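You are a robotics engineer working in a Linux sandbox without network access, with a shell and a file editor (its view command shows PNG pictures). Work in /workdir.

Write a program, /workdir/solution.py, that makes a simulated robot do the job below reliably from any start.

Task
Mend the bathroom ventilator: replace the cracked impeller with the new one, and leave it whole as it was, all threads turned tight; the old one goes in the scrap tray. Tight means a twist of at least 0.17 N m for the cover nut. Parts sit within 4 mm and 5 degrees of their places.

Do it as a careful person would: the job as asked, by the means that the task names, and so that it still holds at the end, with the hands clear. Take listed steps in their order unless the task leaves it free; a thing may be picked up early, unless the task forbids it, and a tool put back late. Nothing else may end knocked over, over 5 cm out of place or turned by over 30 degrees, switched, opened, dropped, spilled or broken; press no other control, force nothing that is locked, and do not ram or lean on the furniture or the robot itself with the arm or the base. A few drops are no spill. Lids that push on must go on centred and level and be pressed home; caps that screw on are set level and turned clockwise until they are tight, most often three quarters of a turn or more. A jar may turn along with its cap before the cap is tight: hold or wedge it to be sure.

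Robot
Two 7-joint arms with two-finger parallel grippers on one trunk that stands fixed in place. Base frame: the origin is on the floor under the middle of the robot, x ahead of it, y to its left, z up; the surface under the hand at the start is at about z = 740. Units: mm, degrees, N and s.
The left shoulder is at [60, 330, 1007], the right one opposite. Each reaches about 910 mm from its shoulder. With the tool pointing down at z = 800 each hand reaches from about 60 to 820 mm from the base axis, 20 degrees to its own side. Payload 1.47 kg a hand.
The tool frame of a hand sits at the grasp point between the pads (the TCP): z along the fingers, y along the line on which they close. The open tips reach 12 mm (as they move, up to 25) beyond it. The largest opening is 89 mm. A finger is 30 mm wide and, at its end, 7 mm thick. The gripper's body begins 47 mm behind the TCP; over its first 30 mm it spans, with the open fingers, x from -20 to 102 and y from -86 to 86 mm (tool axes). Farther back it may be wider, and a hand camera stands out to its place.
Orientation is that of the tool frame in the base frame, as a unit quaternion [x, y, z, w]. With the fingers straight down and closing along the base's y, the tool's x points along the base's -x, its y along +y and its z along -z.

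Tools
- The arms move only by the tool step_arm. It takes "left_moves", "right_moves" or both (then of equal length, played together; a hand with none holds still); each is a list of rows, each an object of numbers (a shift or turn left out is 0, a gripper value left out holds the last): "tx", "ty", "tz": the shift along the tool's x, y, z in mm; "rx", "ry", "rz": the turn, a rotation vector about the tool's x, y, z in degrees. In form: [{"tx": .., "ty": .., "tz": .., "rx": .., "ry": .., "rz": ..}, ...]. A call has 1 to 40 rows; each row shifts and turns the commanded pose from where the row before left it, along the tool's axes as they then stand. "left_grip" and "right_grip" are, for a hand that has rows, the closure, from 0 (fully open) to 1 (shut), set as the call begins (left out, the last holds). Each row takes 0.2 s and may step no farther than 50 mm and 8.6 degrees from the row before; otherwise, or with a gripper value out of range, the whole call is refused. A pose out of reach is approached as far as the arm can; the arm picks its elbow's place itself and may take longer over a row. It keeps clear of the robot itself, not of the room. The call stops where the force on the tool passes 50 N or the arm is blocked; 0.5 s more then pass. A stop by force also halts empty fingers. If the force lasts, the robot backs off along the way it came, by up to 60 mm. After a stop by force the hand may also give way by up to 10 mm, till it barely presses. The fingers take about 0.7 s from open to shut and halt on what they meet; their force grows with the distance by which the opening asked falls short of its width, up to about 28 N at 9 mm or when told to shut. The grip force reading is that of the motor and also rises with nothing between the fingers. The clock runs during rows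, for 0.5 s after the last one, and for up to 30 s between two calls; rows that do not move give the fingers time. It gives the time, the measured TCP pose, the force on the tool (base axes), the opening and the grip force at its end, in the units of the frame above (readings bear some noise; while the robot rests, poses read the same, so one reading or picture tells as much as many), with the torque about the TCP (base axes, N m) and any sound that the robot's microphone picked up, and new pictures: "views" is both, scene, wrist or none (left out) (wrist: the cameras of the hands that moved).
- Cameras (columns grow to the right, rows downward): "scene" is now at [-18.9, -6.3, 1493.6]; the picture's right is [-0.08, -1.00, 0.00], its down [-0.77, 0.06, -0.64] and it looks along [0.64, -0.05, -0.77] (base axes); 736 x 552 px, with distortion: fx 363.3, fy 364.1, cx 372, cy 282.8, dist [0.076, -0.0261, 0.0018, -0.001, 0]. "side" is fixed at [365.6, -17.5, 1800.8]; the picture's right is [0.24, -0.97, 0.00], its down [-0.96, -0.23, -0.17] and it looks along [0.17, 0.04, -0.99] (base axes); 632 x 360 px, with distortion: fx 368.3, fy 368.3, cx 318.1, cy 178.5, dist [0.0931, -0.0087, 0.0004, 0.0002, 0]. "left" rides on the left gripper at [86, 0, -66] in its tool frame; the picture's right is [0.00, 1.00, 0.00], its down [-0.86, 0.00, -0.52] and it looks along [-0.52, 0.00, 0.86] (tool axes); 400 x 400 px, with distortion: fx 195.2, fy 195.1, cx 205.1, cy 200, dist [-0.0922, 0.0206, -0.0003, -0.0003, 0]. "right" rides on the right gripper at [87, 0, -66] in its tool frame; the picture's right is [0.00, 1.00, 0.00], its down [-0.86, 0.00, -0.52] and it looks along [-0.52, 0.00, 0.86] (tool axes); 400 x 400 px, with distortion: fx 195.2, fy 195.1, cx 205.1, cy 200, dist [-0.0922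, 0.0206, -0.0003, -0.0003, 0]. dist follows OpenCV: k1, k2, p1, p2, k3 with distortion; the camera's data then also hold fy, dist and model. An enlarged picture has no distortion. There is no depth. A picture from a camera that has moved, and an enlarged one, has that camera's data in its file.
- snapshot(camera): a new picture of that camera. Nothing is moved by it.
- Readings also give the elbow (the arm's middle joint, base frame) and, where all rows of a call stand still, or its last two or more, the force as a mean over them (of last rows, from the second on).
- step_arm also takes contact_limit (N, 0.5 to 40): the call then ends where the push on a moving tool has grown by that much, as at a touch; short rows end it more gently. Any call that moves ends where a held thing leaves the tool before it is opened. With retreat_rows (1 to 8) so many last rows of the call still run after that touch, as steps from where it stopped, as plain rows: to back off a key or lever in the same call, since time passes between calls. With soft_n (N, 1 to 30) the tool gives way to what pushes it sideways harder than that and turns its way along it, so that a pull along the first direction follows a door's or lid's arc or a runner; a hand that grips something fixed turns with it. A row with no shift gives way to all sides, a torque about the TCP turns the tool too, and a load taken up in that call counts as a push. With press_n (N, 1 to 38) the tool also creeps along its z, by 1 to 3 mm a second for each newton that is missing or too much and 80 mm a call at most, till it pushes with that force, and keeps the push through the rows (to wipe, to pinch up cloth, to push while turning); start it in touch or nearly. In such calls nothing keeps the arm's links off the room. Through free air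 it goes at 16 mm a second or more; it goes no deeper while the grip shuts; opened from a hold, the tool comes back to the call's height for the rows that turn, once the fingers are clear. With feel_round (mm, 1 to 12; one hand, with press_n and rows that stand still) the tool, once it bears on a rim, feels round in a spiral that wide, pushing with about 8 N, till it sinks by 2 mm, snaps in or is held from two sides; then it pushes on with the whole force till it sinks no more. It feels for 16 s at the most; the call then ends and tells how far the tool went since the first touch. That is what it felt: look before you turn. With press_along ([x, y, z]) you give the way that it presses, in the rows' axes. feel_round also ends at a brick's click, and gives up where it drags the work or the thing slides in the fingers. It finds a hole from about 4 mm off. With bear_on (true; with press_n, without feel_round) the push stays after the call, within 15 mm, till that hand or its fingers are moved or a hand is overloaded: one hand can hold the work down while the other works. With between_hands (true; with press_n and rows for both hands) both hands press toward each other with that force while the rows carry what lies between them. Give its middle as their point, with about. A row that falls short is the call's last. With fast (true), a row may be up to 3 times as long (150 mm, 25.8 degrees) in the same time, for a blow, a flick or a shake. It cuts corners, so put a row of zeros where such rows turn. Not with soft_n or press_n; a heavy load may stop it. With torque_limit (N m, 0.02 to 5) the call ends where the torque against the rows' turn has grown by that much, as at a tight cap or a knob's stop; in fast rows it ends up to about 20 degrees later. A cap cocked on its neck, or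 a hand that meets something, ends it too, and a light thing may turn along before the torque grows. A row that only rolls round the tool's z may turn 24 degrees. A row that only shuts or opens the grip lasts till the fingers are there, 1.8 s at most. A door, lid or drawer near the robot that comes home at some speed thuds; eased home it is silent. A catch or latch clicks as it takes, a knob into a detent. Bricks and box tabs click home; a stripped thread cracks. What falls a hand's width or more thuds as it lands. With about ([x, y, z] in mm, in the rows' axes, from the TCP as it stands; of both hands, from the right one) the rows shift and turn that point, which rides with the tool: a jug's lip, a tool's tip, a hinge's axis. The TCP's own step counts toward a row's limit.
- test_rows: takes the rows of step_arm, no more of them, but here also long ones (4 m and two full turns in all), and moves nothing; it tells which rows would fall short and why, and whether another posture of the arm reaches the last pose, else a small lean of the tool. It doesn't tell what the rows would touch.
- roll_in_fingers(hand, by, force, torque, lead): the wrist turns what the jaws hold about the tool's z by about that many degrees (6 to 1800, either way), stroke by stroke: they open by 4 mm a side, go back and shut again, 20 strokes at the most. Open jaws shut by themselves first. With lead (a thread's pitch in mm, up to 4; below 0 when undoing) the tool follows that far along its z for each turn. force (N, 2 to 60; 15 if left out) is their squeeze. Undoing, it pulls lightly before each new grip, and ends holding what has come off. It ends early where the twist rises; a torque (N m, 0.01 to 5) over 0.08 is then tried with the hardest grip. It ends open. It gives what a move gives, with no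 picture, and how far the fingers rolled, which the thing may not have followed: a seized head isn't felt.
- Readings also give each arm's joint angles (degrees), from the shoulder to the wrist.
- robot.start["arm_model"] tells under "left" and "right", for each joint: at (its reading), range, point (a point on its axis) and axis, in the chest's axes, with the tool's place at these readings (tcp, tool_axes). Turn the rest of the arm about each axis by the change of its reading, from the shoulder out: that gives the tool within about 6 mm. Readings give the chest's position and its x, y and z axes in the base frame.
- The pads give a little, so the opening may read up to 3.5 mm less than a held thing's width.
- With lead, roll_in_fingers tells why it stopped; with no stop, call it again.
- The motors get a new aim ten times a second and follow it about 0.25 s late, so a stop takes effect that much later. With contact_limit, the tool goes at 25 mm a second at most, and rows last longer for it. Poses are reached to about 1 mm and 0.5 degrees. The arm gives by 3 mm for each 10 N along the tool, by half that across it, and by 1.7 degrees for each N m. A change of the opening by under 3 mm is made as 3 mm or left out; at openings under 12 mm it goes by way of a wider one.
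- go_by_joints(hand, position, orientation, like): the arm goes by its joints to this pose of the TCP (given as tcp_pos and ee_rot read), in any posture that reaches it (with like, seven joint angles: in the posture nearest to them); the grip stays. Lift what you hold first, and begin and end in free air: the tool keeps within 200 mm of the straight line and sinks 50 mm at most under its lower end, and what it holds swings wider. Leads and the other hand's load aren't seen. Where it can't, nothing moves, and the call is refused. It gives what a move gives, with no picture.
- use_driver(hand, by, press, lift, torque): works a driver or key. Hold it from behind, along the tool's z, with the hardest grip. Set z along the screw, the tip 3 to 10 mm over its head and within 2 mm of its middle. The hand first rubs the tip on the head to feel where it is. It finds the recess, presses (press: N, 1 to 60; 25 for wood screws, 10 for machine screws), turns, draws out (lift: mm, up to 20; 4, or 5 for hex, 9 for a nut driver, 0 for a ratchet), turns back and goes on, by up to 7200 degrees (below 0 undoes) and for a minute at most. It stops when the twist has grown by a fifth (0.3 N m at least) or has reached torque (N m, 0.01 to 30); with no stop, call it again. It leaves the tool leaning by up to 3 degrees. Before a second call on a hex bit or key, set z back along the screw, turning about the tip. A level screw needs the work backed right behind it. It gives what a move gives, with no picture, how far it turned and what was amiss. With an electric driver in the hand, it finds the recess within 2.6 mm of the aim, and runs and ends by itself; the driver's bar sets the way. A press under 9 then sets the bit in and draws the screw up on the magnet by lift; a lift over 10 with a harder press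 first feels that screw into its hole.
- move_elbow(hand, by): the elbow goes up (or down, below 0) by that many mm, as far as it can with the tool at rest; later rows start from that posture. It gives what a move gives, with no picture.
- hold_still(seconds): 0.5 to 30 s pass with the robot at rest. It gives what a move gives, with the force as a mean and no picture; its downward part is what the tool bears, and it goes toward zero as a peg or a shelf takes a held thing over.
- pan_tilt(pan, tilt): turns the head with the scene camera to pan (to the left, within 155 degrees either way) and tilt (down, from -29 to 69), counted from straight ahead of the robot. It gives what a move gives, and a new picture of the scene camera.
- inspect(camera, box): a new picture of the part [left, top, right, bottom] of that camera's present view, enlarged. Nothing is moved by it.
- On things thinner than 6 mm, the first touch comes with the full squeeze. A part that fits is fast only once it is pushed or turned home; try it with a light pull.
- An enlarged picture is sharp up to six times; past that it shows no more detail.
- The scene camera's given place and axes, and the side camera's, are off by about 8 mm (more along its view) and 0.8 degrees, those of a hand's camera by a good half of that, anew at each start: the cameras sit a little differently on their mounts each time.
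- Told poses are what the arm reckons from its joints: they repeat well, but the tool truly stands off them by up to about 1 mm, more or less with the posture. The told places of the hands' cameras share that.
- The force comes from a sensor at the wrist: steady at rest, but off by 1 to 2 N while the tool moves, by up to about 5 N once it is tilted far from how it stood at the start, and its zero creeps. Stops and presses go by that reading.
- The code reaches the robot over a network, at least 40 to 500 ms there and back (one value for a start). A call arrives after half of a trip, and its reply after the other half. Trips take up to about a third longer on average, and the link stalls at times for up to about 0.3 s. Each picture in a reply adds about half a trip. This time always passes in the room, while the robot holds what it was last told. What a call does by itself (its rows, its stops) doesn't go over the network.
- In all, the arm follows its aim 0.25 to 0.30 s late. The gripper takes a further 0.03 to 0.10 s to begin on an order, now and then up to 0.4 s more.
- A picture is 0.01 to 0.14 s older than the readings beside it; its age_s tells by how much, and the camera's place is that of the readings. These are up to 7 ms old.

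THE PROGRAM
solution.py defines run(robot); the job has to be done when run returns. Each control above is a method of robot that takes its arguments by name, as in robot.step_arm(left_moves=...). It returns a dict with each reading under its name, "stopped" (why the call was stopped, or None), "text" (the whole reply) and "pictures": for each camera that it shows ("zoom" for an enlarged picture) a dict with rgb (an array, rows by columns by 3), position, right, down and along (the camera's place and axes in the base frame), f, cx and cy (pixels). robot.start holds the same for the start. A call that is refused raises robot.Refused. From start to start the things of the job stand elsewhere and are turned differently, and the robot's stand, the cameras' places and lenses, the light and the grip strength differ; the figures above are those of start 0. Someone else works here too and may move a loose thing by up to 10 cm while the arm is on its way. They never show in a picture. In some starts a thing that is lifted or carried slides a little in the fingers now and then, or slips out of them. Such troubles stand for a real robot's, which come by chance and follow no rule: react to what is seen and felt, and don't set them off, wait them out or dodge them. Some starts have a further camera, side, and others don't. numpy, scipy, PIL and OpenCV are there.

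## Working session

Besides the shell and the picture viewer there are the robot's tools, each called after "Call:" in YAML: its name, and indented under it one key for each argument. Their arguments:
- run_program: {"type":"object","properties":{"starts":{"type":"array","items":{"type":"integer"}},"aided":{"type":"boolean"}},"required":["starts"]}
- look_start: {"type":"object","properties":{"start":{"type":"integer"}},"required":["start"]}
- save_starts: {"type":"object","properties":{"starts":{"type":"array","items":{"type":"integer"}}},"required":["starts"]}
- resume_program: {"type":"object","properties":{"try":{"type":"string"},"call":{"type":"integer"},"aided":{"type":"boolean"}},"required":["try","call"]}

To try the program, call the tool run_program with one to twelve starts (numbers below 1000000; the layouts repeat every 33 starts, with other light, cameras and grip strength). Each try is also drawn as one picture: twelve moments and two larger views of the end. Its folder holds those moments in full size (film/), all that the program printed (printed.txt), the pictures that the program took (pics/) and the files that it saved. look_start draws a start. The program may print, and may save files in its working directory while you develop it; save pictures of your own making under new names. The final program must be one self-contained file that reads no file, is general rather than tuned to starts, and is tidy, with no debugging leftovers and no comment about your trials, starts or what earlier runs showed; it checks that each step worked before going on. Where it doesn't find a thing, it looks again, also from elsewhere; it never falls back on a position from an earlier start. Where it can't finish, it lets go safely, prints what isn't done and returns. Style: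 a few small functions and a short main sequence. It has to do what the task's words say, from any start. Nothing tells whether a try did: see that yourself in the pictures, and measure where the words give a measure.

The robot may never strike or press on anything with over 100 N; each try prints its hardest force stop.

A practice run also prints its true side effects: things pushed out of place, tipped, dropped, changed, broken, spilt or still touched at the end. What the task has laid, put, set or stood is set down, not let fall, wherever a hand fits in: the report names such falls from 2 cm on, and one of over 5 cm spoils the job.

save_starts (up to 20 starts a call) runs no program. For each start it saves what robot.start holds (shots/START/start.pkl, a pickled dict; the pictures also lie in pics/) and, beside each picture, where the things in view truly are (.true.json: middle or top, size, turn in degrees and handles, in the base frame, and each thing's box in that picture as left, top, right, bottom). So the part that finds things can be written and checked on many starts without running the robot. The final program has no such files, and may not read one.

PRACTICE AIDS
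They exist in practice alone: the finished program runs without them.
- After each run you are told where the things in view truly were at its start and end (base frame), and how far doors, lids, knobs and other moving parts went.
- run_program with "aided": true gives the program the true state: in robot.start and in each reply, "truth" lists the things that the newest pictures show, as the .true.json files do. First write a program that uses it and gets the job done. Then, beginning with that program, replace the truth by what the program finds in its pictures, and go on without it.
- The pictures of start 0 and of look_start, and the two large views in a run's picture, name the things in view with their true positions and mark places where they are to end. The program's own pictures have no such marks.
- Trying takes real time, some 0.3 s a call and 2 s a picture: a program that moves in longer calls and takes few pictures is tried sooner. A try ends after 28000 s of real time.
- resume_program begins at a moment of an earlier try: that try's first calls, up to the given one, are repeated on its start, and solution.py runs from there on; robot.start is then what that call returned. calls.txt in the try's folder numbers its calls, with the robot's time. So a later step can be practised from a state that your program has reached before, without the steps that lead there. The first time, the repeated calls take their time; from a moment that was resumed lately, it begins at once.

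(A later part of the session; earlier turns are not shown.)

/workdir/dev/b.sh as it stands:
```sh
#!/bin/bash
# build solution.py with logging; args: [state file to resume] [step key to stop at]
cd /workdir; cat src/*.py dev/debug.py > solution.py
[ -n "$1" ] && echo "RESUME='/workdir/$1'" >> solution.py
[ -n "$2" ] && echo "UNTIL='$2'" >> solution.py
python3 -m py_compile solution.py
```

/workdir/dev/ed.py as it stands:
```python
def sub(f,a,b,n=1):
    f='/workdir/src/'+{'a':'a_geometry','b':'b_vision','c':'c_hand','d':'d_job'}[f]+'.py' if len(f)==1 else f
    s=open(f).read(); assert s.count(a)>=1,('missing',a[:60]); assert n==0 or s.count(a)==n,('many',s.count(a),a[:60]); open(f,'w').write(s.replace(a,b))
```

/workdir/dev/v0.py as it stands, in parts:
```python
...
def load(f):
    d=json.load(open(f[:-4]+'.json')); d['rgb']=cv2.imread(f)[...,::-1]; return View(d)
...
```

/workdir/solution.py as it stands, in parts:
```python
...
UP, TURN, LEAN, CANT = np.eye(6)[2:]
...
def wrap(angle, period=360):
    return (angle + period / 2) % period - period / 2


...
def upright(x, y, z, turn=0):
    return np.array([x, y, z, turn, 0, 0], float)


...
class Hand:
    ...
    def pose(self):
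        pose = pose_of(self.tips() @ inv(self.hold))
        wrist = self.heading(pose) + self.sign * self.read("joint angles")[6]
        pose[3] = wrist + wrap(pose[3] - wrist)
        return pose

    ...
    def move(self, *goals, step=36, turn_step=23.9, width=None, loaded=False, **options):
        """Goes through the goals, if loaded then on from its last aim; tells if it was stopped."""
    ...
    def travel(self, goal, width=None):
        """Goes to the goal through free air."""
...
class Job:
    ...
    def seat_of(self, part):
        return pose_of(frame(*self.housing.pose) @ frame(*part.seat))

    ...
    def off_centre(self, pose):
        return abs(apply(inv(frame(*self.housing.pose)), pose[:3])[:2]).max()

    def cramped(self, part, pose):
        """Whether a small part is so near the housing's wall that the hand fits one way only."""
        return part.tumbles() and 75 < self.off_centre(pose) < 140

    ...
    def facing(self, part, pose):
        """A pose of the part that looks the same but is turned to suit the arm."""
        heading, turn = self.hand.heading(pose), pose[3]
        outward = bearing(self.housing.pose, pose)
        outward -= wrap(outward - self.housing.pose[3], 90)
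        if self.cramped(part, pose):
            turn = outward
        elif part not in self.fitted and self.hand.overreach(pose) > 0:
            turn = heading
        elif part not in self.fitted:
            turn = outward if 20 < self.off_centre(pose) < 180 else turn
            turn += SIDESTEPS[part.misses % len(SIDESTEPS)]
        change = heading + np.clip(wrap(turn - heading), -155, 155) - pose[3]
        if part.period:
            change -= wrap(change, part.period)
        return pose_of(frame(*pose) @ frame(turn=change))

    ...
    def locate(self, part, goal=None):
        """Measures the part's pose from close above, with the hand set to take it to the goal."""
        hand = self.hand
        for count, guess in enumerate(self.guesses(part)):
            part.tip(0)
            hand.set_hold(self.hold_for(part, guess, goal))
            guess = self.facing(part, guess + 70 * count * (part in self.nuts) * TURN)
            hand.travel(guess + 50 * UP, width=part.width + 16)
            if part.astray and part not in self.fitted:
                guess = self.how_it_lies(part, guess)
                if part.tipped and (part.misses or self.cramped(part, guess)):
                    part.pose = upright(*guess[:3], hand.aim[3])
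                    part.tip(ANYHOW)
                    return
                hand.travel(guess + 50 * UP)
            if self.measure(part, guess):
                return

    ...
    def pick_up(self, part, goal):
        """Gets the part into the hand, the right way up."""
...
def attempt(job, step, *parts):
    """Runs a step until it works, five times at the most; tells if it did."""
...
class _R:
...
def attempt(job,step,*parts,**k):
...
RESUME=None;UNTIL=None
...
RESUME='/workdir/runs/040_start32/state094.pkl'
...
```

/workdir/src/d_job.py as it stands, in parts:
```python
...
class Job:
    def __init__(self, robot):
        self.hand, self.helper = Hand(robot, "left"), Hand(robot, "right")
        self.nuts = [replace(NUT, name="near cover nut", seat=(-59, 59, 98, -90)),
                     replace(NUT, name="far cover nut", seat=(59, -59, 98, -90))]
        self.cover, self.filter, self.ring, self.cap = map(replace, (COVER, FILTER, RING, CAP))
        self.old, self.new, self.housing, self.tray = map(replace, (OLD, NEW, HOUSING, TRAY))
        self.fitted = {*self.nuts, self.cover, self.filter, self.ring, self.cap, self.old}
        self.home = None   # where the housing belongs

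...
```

```bash
cd /workdir; f=runs/044_start32/log.txt; S='s/\|d .*\|free[^|]*//; s/far cover //; s/\|T [-0-9.]* //; s/\(\[610.0, 284.0, 757.0\], 0\)(, )?//; s/ \|F.*//'; grep -E "speck|^X.*(met|slipped)|straddle/lower" $f | sed -E "$S; s/^M ([0-9]+) [0-9]+ l straddle.lower/ \1/; s/the fingers met something at the nut/met/" | cut -c1-90 | head -48
```

```text
D 144 speck nut 661.0 104.3 854.0 [([659.0, 103.0, 857.0], 60)] 0.7 s.
 150 @ 656.5 107.3 854.7 -158.4 -2.7 -22.6 |e -0.2 -1.5 7.0 0.0
X 151 met
D 163 speck nut 660.9 103.9 854.0 [([659.0, 103.0, 857.0], 60)] 0.7 s.
 167 @ 658.2 104.5 860.3 -44.7 0.1 -0.2 |e 0.2 -0.6 17.3 0.2
X 168 met
D 180 speck nut 662.0 103.5 852.2 [([659.0, 102.0, 857.0], 59)] 0.8 s.
 184 @ 660.2 101.2 860.4 90.2 0.1 0.1 |e 0.4 0.4 19.2 -0.0
X 185 met
D 197 speck nut 662.0 102.8 854.0 [([660.0, 102.0, 857.0], 59)] 0.7 s.
 201 @ 659.8 101.1 860.4 45.2 -0.1 -0.1 |e 0.2 -0.7 17.4 0.0
X 202 met
D 216 speck nut 661.8 103.6 855.3 [([660.0, 102.0, 857.0], 59)] 0.7 s.
 220 @ 660.7 101.4 845.0 0.6 0.2 -0.3 |e 0.7 0.0 0.7 0.4
D 243 speck nut 401.9 84.5 752.2 [([401.0, 84.0, 748.0], 0)] 0.6 s.
 249 @ 401.8 83.8 741.5 89.8 0.4 -0.1 |e -0.5 -0.7 0.3 -0.3
 264 @ 400.8 97.8 740.4 90.2 -0.2 0.0 |e 0.0 0.0 0.4 0.2
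X 267 the nut slipped out of the fingers
D 281 speck nut 405.4 103.0 753.4 [([404.0, 103.0, 748.0], 0)] 0.6 s.
D 295 speck nut 382.5 46.9 750.1 [([382.0, 47.0, 748.0], 0)] 0.6 s.
 302 @ 385.0 47.4 739.4 -195.9 -0.1 -0.1 |e 1.0 0.0 -0.2 0.4
D 319 speck nut 724.6 183.9 759.1 [([723.0, 182.0, 757.0], 0)] 0.7 s.
 325 @ 722.9 181.8 748.6 0.2 0.1 0.2 |e -0.6 -0.2 -0.8 0.1
 338 @ 547.3 285.3 748.8 -89.9 -0.0 0.0 |e 0.6 0.4 -0.2 -0.1
D 355 speck nut 601.3 131.1 857.6 [([601.0, 130.0, 855.0], 0)] 0.6 s.
 361 @ 602.5 130.1 858.5 90.2 0.1 0.1 |e 0.7 0.1 11.9 -0.0
X 362 met
D 376 speck nut 601.6 131.1 858.8 [([601.0, 130.0, 855.0], 0)] 0.7 s.
 382 @ 602.0 129.9 860.4 45.0 -0.1 -0.1 |e 0.4 -0.5 12.6 -0.1
X 383 met
D 395 speck nut 601.4 130.4 858.8 [([601.0, 130.0, 855.0], 0)] 0.8 s.
 401 @ 602.7 131.5 860.4 -174.8 -0.5 -0.1 |e 0.8 0.0 13.2 0.4
X 402 met
D 414 speck nut 602.0 130.4 858.5 [([602.0, 130.0, 855.0], 0)] 0.7 s.
 420 @ 602.9 130.3 847.7 134.7 -0.0 0.1 |e 0.2 -0.4 0.2 -0.1
 433 @ 548.9 285.0 749.1 -89.8 0.3 -0.2 |e -0.5 0.1 0.1 0.0
D 450 speck nut 537.6 110.1 767.0 [([536.0, 109.0, 757.0], 0)] 0.6 s.
 456 @ 536.0 109.7 750.0 -179.5 -0.2 0.2 |e -0.2 -0.6 0.3 0.2
 469 @ 549.0 285.6 748.6 -90.0 -0.0 0.0 |e -0.0 -0.2 -0.4 -0.1
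```

```bash
cd /workdir/dev && PYTHONPATH=$PYTHONPATH:. python - <<'E'
from ed import *
sub('d','''        outward -= wrap(outward - self.housing.pose[3], 90)
''','''        if self.off_centre(pose) > 75:
            outward -= wrap(outward - self.housing.pose[3], 90)
''')
sub('d','''(part.misses or self.cramped(part, guess))''','''(part.misses or self.off_centre(guess) < 140)''')
E
cd ..; grep "^S" runs/040_start501/log.txt | cut -d' ' -f2-5 | tr '\n' ';'
cat > dev/exp_drop.py <<'E'

def run(robot):
    _S['resume']=_p.load(open(RESUME,'rb'));_S['n']=int(RESUME[-7:-4]);_S['resume']['key']='prep'
    job=Job(_R(robot));h=job.hand
    def prep(): pass
    attempt(job,prep)
    def drop(part):
        job.pick_up(part,job.seat_of(part));s=job.seat_of(part);h.travel(upright(s[0]+W[0],s[1]+W[1],W[2],s[3]))
        h.part=None;h.move(h.aim,width=part.width+8);part.pose,part.astray=upright(*h.aim[:4]),True
        if len(W)>3: h.move(h.aim+60*UP)
    for name,*W in DROPS:
        part=getattr(job,name);attempt(job,drop,part);ok=attempt(job,job.take_off,part);print(name,W,ok)
        if not ok: break
E
n=$(grep "^S.*put_on.*spinner" runs/040_start501/log.txt | cut -d' ' -f2); echo; echo $n
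dev/b.sh runs/040_start501/state$n.pkl; cat dev/exp_drop.py >> solution.py; echo "DROPS=[('cap',-20,25,884),('cap',-5,6,884),('cap',-15,45,884),('cap',-25,62,884)]" >> solution.py
```

```text
0 survey [] real;21 draw_near [] real;52 take_off ['near cover;90 take_off ['far cover;132 take_off ['cover'] real;149 take_off ['dust filter'];166 take_off ['inlet ring'];183 take_off ['spinner cap'];207 scrap ['cracked impeller'];227 put_on ['new impeller'];243 put_on ['spinner cap'];260 press_home ['spinner cap'];266 put_on ['inlet ring'];285 put_on ['dust filter'];303 put_on ['cover'] real;319 put_on ['near cover;339 put_on ['far cover;356 tighten ['near cover;392 tighten ['far cover;425 push_back [] real;441 stand_clear [] real;
243
```

```bash
cd /workdir && ls; wc -l src/*.py solution.py; tail -60 solution.py
```

```text
__pycache__
dev
pics
runs
shots
solution.py
src
start0
   159 src/a_geometry.py
   210 src/b_vision.py
   152 src/c_hand.py
   516 src/d_job.py
  1118 solution.py
  2155 total
        _log('M',_S['n'],'%.0f'%r['clock'],s.side[0],'/'.join(who[-2:]),'@',_f(s.pose(),1),'|e',_f((s.pose()-g[-1])[:4]),'|F',_f(s.read('contact_force')),'|T',_f(s.read('wrist_torque')[2],2),'|w',s.read('gripper_width'),'|q',_f(s.read('joint angles')[:3],0),(r['stopped'] or '')[8:75],extra or '')
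Hand.move=_m
_detect=detect
_N={'cover':'louvred cover','housing':'ventilator housing','near cover nut':'cover nut','far cover nut':'cover nut'}
def detect(view,part,guess,*a,**k):
    t=_t.time();pose,score=_detect(view,part,guess,*a,**k);t=_t.time()-t
    T=[x for x in _S['truth'] if x['name']==_N.get(part.name,part.name)];tr=''
    if T:
        x=min(T,key=lambda x:norm(np.array(x['centre'])-pose[:3]));mid=apply(part.body(pose),np.array([0,0,part.height/2]))
        tr='|true '+_f(x['centre'],0)+' tilt %s yaw %s err '%(x['tilt'],x['yaw'])+_f(mid-x['centre'])
    _log('D',_S['pic'],part.name+('*%.0f'%(90*part.tipped) if part.tipped else ''),'%.2f'%score,_f(pose),'|d',_f(pose-guess),'|free',_f(refine(view,part,pose)-pose) if score else '',tr,'%.1fs'%t)
    _p.dump((view.place,cv2.imencode('.png',view.clear)[1],part.name,guess,a,k,pose,_S['truth'],(cv2.imencode('.png',_S['p']['rgb'])[1],{k:v for k,v in _S['p'].items() if k!='rgb'})),open('d%03d.pkl'%_S['pic'],'wb'))
    return pose,score
_cal=calibrate
def calibrate(*a):
    r=_cal(*a);_log('C',_f(r[0],2),_f(r[1],2));return r
_attempt=attempt
def attempt(job,step,*parts,**k):
    _log('S',_S['n'],step.__name__,[p.name for p in parts],'real %.0f'%(_t.time()-_S['t0']))
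    every=[*job.nuts,job.cover,job.filter,job.ring,job.cap,job.old,job.new,job.housing,job.tray]
    key=step.__name__+''.join(p.name for p in parts)
    if _S.get('resume'):
        st=_S['resume']
        if st['key']!=key: return True
        _S['resume']=None;job.hand.mount=st['mount'];job.fitted=set();job.home=st['home'][0] if type(st['home'])==tuple else st['home']
        for p in every:
            p.pose,p.seat,f=st['parts'][p.name];p.astray=p.pose is None
            if f: job.fitted.add(p)
    if _S.get('until')==key: _S['over']=True
    if _S.get('over'): return True
    _p.dump(dict(key=key,home=job.home,mount=job.hand.mount,parts={p.name:(p.pose,p.seat,p in job.fitted) for p in every}),open('state%03d.pkl'%_S['n'],'wb'))
    def w(*a):
        try: step(*a)
        except Trouble as e: _log('X',_S['n'],e); raise
    w.__name__=step.__name__
    return _attempt(job,w,*parts,**k)
_run=run
RESUME=None;UNTIL=None
def run(robot):
    if RESUME: _S['resume']=_p.load(open(RESUME,'rb'));_S['n']=int(RESUME[-7:-4])
    _S['until']=UNTIL
    _run(_R(robot));_log('END real %.0f'%(_t.time()-_S['t0']))
_fs=find_speck
def find_speck(views,part,places):
    t=_t.time();m=_fs(views,part,places);_log('D',_S['pic'],'speck',part.name,None if m is None else _f(m),[(x['centre'],x['tilt']) for x in _S['truth'] if x['name']==_N.get(part.name,part.name)],'%.1f s.'%(_t.time()-t));return m
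RESUME='/workdir/runs/040_start501/state243.pkl'

def run(robot):
    _S['resume']=_p.load(open(RESUME,'rb'));_S['n']=int(RESUME[-7:-4]);_S['resume']['key']='prep'
    job=Job(_R(robot));h=job.hand
    def prep(): pass
    attempt(job,prep)
    def drop(part):
        job.pick_up(part,job.seat_of(part));s=job.seat_of(part);h.travel(upright(s[0]+W[0],s[1]+W[1],W[2],s[3]))
        h.part=None;h.move(h.aim,width=part.width+8);part.pose,part.astray=upright(*h.aim[:4]),True
        if len(W)>3: h.move(h.aim+60*UP)
    for name,*W in DROPS:
        part=getattr(job,name);attempt(job,drop,part);ok=attempt(job,job.take_off,part);print(name,W,ok)
        if not ok: break
DROPS=[('cap',-20,25,884),('cap',-5,6,884),('cap',-15,45,884),('cap',-25,62,884)]
```

```bash
cd /workdir && cat src/a_geometry.py src/b_vision.py
```

```text
"""Replaces the cracked impeller of a bathroom ventilator.

The left hand does the work and finds each part by fitting its outline to pictures
of the hand's camera. The right hand holds the housing down while the cap is pulled.
A pose is [x, y, z, turn, lean, cant] in mm and degrees: of a part's foot, or of the
fingertips, with x towards the hand's camera and z up the fingers.
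"""
from dataclasses import dataclass, replace

import cv2
import numpy as np
from numpy.linalg import inv, norm
from scipy.optimize import least_squares
from scipy.spatial.transform import Rotation

UP, TURN, LEAN, CANT = np.eye(6)[2:]
TABLE, BOARD = 740, 749


class Trouble(Exception):
    """A step did not work."""


# ---------------------------------------------------------------- geometry

def wrap(angle, period=360):
    return (angle + period / 2) % period - period / 2


def frame(x=0, y=0, z=0, turn=0, lean=0, cant=0):
    matrix = np.eye(4)
    matrix[:3, :3] = Rotation.from_euler("ZYX", [turn, -lean, cant], degrees=True).as_matrix()
    matrix[:3, 3] = x, y, z
    return matrix


def pose_of(matrix):
    turn, pitch, cant = Rotation.from_matrix(matrix[:3, :3]).as_euler("ZYX", degrees=True)
    return np.array([*matrix[:3, 3], turn, -pitch, cant])


def upright(x, y, z, turn=0):
    return np.array([x, y, z, turn, 0, 0], float)


def apply(matrix, points):
    return points @ matrix[:3, :3].T + matrix[:3, 3]


def bearing(start, end):
    return np.degrees(np.arctan2(end[1] - start[1], end[0] - start[0]))


def grid(*axes):
    return np.stack(np.meshgrid(*axes), -1).reshape(-1, len(axes)).astype(float)


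# ---------------------------------------------------------------- parts

NEAR, FAR = 1, -1


def circle(radius, z, half=0, count=40):
    """Edge points: place, direction, and the half (as seen from the camera) that shows."""
    angle = np.arange(count) * 2 * np.pi / count
    cos, sin, one = np.cos(angle), np.sin(angle), np.ones(count)
    return np.c_[radius * cos, radius * sin, z * one, -sin, cos, 0 * one, half * one]


def flanks(radius, zs, eye):
    """The two straight sides of a cylinder, as seen from the eye."""
    side = radius * np.array([-eye[1], eye[0]]) / norm(eye[:2])
    return np.array([(*way * side, z, 0, 0, 1, 0) for way in (-1, 1) for z in zs])


def lines(xs, ys, z, direction):
    points = grid(xs, ys, [z])
    return np.c_[points, np.tile([*direction, 0, 0], (len(points), 1))]


def square(half, z):
    along = np.linspace(8 - half, half - 8, 22)
    return np.r_[lines(along, [-half, half], z, (1, 0)), lines([-half, half], along, z, (0, 1))]


@dataclass(eq=False)
class Part:
    name: str
    radius: float
    height: float
    edges: np.ndarray
    face: np.ndarray          # points that show the part's colour
    colour: tuple             # hue, its spread, least and most saturation, least and most value
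    width: float = 0          # between the fingers
    grip: tuple = (0, 0, 0)   # where the fingertips go
    seat: tuple = (0, 0, 0)   # its pose in the housing
    proud: float = 0          # how far above its seat it stands when merely set on
    play: float = 3           # how far off its seat it may seem; more after each new try
    period: int = 0           # the turn after which it looks the same; 0 if it is round
    plain: float = 0.5        # the least match at which it counts as seen
    underside: np.ndarray = None   # the edges that show from below, if it is apt to tumble
    pose: np.ndarray = None
    astray: bool = True       # it has to be searched for
    misses: int = 0           # how often it could not be gripped or set down since its last lift
    tipped: float = 0         # quarter turns from upright

    def tumbles(self):
        return self.underside is not None

    def tip(self, quarters):
        if self.tumbles():
            self.tipped, self.period = quarters, 360 * (quarters % 2 > 0)

    def extent(self):
        return self.edges[:, 0].max()

    def middle(self):
        return np.interp(abs(self.tipped - 1), (0.5, 1), (self.radius, self.height / 2))

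    def body(self, pose):
        """The frame of its edges when it stands or lies at the pose."""
        tumble = frame(z=self.middle(), lean=90 * self.tipped) @ frame(z=-self.height / 2)
        return frame(*pose) @ tumble


BRASS, RED = (48, 20, 0.3, 1, 0.1, 1), (2, 14, 0.3, 1, 0.06, 1)
GREEN, BLUE = (135, 40, 0.2, 1, 0.08, 1), (216, 18, 0.2, 1, 0.08, 1)
WHITE, GREY = (0, 180, 0, 0.27, 0.4, 1), (0, 180, 0, 0.35, 0.1, 1)
BLACK = (0, 180, 0, 0.4, 0, 0.5)
GLARE = 0.92   # from this share of a picture's greatest brightness on, metal has no colour

NUT = Part("cover nut", 12.5, 16,
           np.r_[circle(12.1, 16, count=61), circle(3.2, 16), circle(12.1, 4.3, NEAR)],
           circle(8, 16), BRASS, 24.5, (0, 0, 2.5), proud=6, play=5, plain=0.37,
           underside=np.r_[circle(12.1, 5, count=61), circle(7, 0), circle(7, 5, NEAR),
                           circle(3.2, 0), circle(12.1, 16, NEAR)])
COVER = Part("cover", 75, 54,
             np.r_[square(75, 38), circle(17, 38, NEAR),
                   lines(range(-40, 41, 8), [-53.2, -21.8, 21.8, 53.2], 38, (1, 0)),
                   lines([-46, 46], np.linspace(-50, 50, 9), 38, (0, 1))],
             square(62, 38), WHITE, 34, (0, 0, 40), (0, 0, 60, -90), period=180, plain=0.7)
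FILTER = Part("dust filter", 51, 20,
              np.r_[circle(50.8, 6.5, FAR), circle(45.1, 6.5), circle(10, 20, FAR),
                    circle(10, 6.5, NEAR)],
              circle(48, 6.5), GREEN, 20, (0, 0, 8.5), (0, 0, 70, -90))
RING = Part("inlet ring", 56, 18,
            np.r_[circle(56, 18), circle(52, 18, FAR), circle(41, 14), circle(41, 0, FAR),
                  circle(56, 0, NEAR)],
            circle(46, 14), BLACK, 17.5, (0, -47.2, 6), (0, 0, 56, -90))
CAP = Part("spinner cap", 11, 17.5, np.r_[circle(8.2, 17.5), circle(11, 14), circle(11, 0, NEAR)],
           circle(5, 17.5), RED, 22, (0, 0, 3), (0, 0, 48, 45), proud=2, play=5,
           underside=np.r_[circle(11, 0), circle(3.2, 0), circle(11, 14, NEAR)])
NEW = Part("new impeller", 45, 26, np.r_[circle(15, 26, count=60), circle(3.4, 26, count=20)],
           np.r_[circle(10, 26), circle(28, 7)], BLUE, 30, (0, 0, 15), (0, 0, 22, 45))
OLD = replace(NEW, name="cracked impeller", colour=GREY)
HOUSING = Part("housing", 75, 60, square(75, 60), square(66, 60), WHITE, period=90, plain=0.7)
TRAY = Part("scrap tray", 65, 26, square(64.3, 26), square(58, 26), RED, period=90, plain=0.7)


# ---------------------------------------------------------------- vision

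class View:
    """A picture with its camera's true place and a mask of what the hand hides."""

    def __init__(self, picture, mount, hidden=()):
        self.told = np.eye(4)
        self.told[:3] = np.transpose([picture[k] for k in ("right", "down", "along", "position")])
        self.place = self.told @ frame(*mount)
        self.focus, self.centre = picture["f"], np.array([picture["cx"], picture["cy"]])
        self.distortion, self.enlarged = picture.get("dist", np.zeros(5)), "dist" not in picture
        self.rgb = cv2.GaussianBlur(np.float32(picture["rgb"]), (0, 0), 0.8)
        self.hsv = cv2.cvtColor(self.rgb / 255, cv2.COLOR_RGB2HSV)
        dy, dx = np.gradient(np.log(self.rgb + 25), axis=(0, 1))
        self.slopes = np.dstack([(a * b).mean(2) for a, b in ((dx, dx), (dx, dy), (dy, dy))])
        self.clear = np.ones(self.rgb.shape[:2], np.uint8)
        for corners in hidden:
            cv2.fillConvexPoly(self.clear, cv2.convexHull(np.int32(self.project(corners))), 0)

    def project(self, points):
        local = apply(inv(self.place), points)
        x, y = np.moveaxis(local[..., :2] / np.maximum(local[..., 2:], 1), -1, 0)
        k1, k2, p1, p2, k3 = self.distortion
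        r = np.minimum(x * x + y * y, 4)
        k = 1 + r * (k1 + r * (k2 + r * k3)) + 2 * (p1 * y + p2 * x)
        return np.stack([x * k + p2 * r, y * k + p1 * r], -1) * self.focus + self.centre

    def pixel_size(self, pose):
        return apply(inv(self.place), pose[:3])[2] / self.focus

    def outline(self, part, pose):
        """The part's edge points that face the camera, with their normals in the picture."""
        body = part.body(pose)
        eye = apply(inv(body), self.place[:3, 3])
        edges = part.underside if part.tipped and eye[2] < part.height else part.edges
        if part.tipped % 2:
            edges = np.r_[edges, flanks(part.extent(), np.linspace(6, 13, 25), eye)]
        points, along, half = edges[:, :3], edges[:, 3:6], edges[:, 6]
        shows = half * ((eye - points) * points)[:, :2].sum(1) >= 0
        here, ahead = (self.project(apply(body, p[shows])) for p in (points, points + along))
        normals = (ahead - here)[:, ::-1] * [1, -1]
        return points[shows], normals / (norm(normals, axis=1, keepdims=True) + 1e-9)


def sample(image, pixels):
    """The image's values at an array of pixel places; 0 outside of it."""
    flat = np.float32(pixels).reshape(-1, 2)
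    block = np.resize(flat, (len(flat) // 1024 + 1, 1024, 2))
    values = cv2.remap(image, block, None, cv2.INTER_LINEAR).reshape(-1, *image.shape[2:])
    return values[:len(flat)].reshape(pixels.shape[:-1] + image.shape[2:])


def mean_where_clear(view, pixels, values):
    clear = sample(view.clear, pixels)
    return (values * clear).sum(-1) / np.maximum(clear.sum(-1), 0.45 * clear.shape[-1])


def colour_match(view, part, pose, shifts):
    """For each shift of the pose, the share of the part's face that has its colour."""
    pixels = view.project(apply(part.body(pose), part.face[::3, :3]) + shifts[:, None])
    hue, saturation, value = np.moveaxis(sample(view.hsv, pixels.round()), -1, 0)
    wanted, spread, pale, deep, dark, bright = part.colour
    fits = (abs(wrap(hue - wanted)) <= spread) & (pale <= saturation) & (saturation <= deep)
    fits &= (dark <= value) & (value <= bright + 0.01)
    if part.colour == BRASS and view.enlarged:
        fits |= value > GLARE * view.hsv[..., 2].max()
    return mean_where_clear(view, pixels, fits)


def edge_match(view, part, pose, shifts):
    """For each shift of the pose, how well edges run along the outline: 0 by chance, 1 at best."""
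    points, normals = view.outline(part, pose)
    pixels = view.project(apply(part.body(pose), points) + shifts[:, None])
    xx, xy, yy = np.moveaxis(sample(view.slopes, pixels), -1, 0)
    nx, ny = normals.T
    cos, sin = (term - term.mean() for term in (nx * nx - ny * ny, 2 * nx * ny))
    along = ((xx - yy) * cos + 2 * xy * sin) / (xx + yy + 0.018 ** 2)
    return mean_where_clear(view, pixels, along)


def match(view, part, pose):
    here = np.zeros((1, 3))
    colour = colour_match(view, part, pose, here)[0]
    return edge_match(view, part, pose, here)[0] * min(colour / 0.6, 1)


def edge_misfit(view, part, pose, reach):
    """Finds edges within reach (pixels) of the outline; gives pose -> their distances from it."""
    points, normals = view.outline(part, pose)
    steps = np.linspace(-reach, reach, 41)
    pixels = view.project(apply(part.body(pose), points))
    across = pixels[:, None] + normals[:, None] * steps[:, None]
    half = 0.75 * normals[:, None]
    contrast = norm(sample(view.rgb, across + half) - sample(view.rgb, across - half), axis=2)
    best = contrast.argmax(1)
    peak = np.maximum(contrast - 0.8 * contrast.max(1, keepdims=True), 1e-6)
    peak *= abs(steps - steps[best, None]) < 1.5
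    found = (across * peak[..., None]).sum(1) / peak.sum(1, keepdims=True)
    good = (best % 40 > 0) & (contrast.max(1) > 5)
    good &= sample(view.clear, across + half).all(1) & sample(view.clear, across - half).all(1)
    points, found, normals = points[good], found[good], normals[good]
    return lambda trial: ((view.project(apply(part.body(trial), points)) - found) * normals).sum(1)


def refine(view, part, pose, level=False):
    """Fits the pose to the edges; if level, its height and tilt are kept."""
    slack = np.array([30, 30, 5, 30 if part.period else 0.01, 8, 8], float)
    if level:
        slack[[2, 4, 5]] = 0.001
    start = pose
    for reach in (5, 4, 3, 2):
        misfit = edge_misfit(view, part, pose, reach)
        pose = start + least_squares(lambda d: np.r_[misfit(start + d), d / slack], pose - start,
                                     loss="cauchy", f_scale=reach / 5).x
    return pose


def fit(view, part, start):
    """The part's pose near the start, and its match; level unless it plainly is not."""
    level = refine(view, part, start, level=True)
    free = refine(view, part, refine(view, part, level))
    change = abs(free - level)
    plainly_off = change[2] > 3 or change[4:].max() > 50 / part.extent()
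    gain = match(view, part, free) - match(view, part, level)
    pose = free if change.max() < 25 and gain > (0 if plainly_off else 0.05) else level
    return pose, match(view, part, pose)


def detect(view, part, guess, span, swing=6):
    """The part's best pose within span (mm) and swing (degrees) of the guess, and its match."""
    step = min(2.5 * max(view.pixel_size(guess), 0.1), part.extent() / 5, 4)
    offsets = np.arange(-span, span + step, step)
    shifts = grid(offsets, offsets, [0])
    colour = colour_match(view, part, guess, shifts)
    shifts, colour = shifts[colour > 0.5], colour[colour > 0.5]
    best = guess, 0
    if not len(shifts):
        return best
    turns = np.arange(-swing, swing, np.degrees(step / part.extent())) if part.period else [0]
    scores = colour * [edge_match(view, part, guess + turn * TURN, shifts) for turn in turns]
    for _ in range(3):
        turn, shift = np.unravel_index(scores.argmax(), scores.shape)
        scores[:, norm(shifts - shifts[shift], axis=1) < 2.5 * step] = -1
        found = fit(view, part, guess + upright(*shifts[shift], turns[turn]))
        if found[1] > best[1] + 0.03:
            best = found
    return best


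def recognise(view, part, guess, span=25):
    """The part's pose near the guess, or None; a poor match is tried raised and tilted, too."""
    best, least = None, part.plain
    for change in [0, *(size * way for way in (1.5 * UP, LEAN, CANT) for size in (-4, 4))]:
        pose, score = detect(view, part, guess + change, span)
        if score > least:
            best, least = pose, score + 0.03
        if least > part.plain + 0.15:
            break
    return best


def speck_match(view, part, places):
    """For each place, how far a speck of the part's colour stands out from all round it."""
    hue, saturation, value = np.moveaxis(view.hsv, -1, 0)
    likeness = np.exp(-(wrap(hue - part.colour[0]) / (1.5 * part.colour[1])) ** 2)
    tint = likeness * saturation * value / (value + 0.1) * view.clear
    tinted = sample(tint, view.project(places)) > 0.15
    inner, outer = (sample(tint, view.project(places[tinted, None] + circle(r, 0, count=16)[:, :3]))
                    for r in (7, 24))
    scores = np.zeros(len(places))
    scores[tinted] = inner.mean(1) - np.sort(outer)[:, -2]
    return scores


def find_speck(views, part, places):
    """The middle of a small part, whichever way up, if it shows in at least two views."""
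    scores = np.sort([speck_match(view, part, places) for view in views], axis=0)
    total = np.where(scores[-2] > 0.1, np.maximum(scores - 0.1, 0).sum(0), 0)
    if not total.any():
        return None
    peak = (total > 0.85 * total.max()) & (norm(places - places[total.argmax()], axis=1) < 25)
    return places[peak].mean(0)


def free_room(view, xs, ys):
    """For each place of a grid on the bench, the distance to the nearest edge or hidden spot."""
    pixels = view.project(grid(xs, ys, [BOARD])).reshape(len(ys), len(xs), 2)
    rough = sample(view.slopes, pixels)[..., ::2].sum(2) > 0.027 ** 2
    speck = cv2.blur(np.float32(rough), (11, 11)) < 0.1
    bare = np.pad((~rough | speck) * sample(view.clear, pixels), 1)
    return (xs[1] - xs[0]) * cv2.distanceTransform(bare, cv2.DIST_C, 3)[1:-1, 1:-1].ravel()


def calibrate(views, cover):
    """How the camera sits on its mount, and the cover's pose, from several views of the cover."""
    misfits = [edge_misfit(view, cover, pose, 2) for view, pose in views]

    def residuals(unknown):
        for view, _ in views:
            view.place = view.told @ frame(*unknown[:6])
        pose = upright(unknown[6], unknown[7], BOARD + cover.seat[2], unknown[8])
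        return np.concatenate([misfit(pose) for misfit in misfits] + [unknown[3:6]])

    start = np.r_[np.zeros(6), views[0][1][[0, 1, 3]]]
    best = least_squares(residuals, start, loss="soft_l1", f_scale=0.3)
    if np.median(abs(best.fun)) > 0.7:
        raise Trouble("the views of the cover do not agree")
    return best.x[:6], upright(*best.x[6:8], BOARD + cover.seat[2], best.x[8])
```

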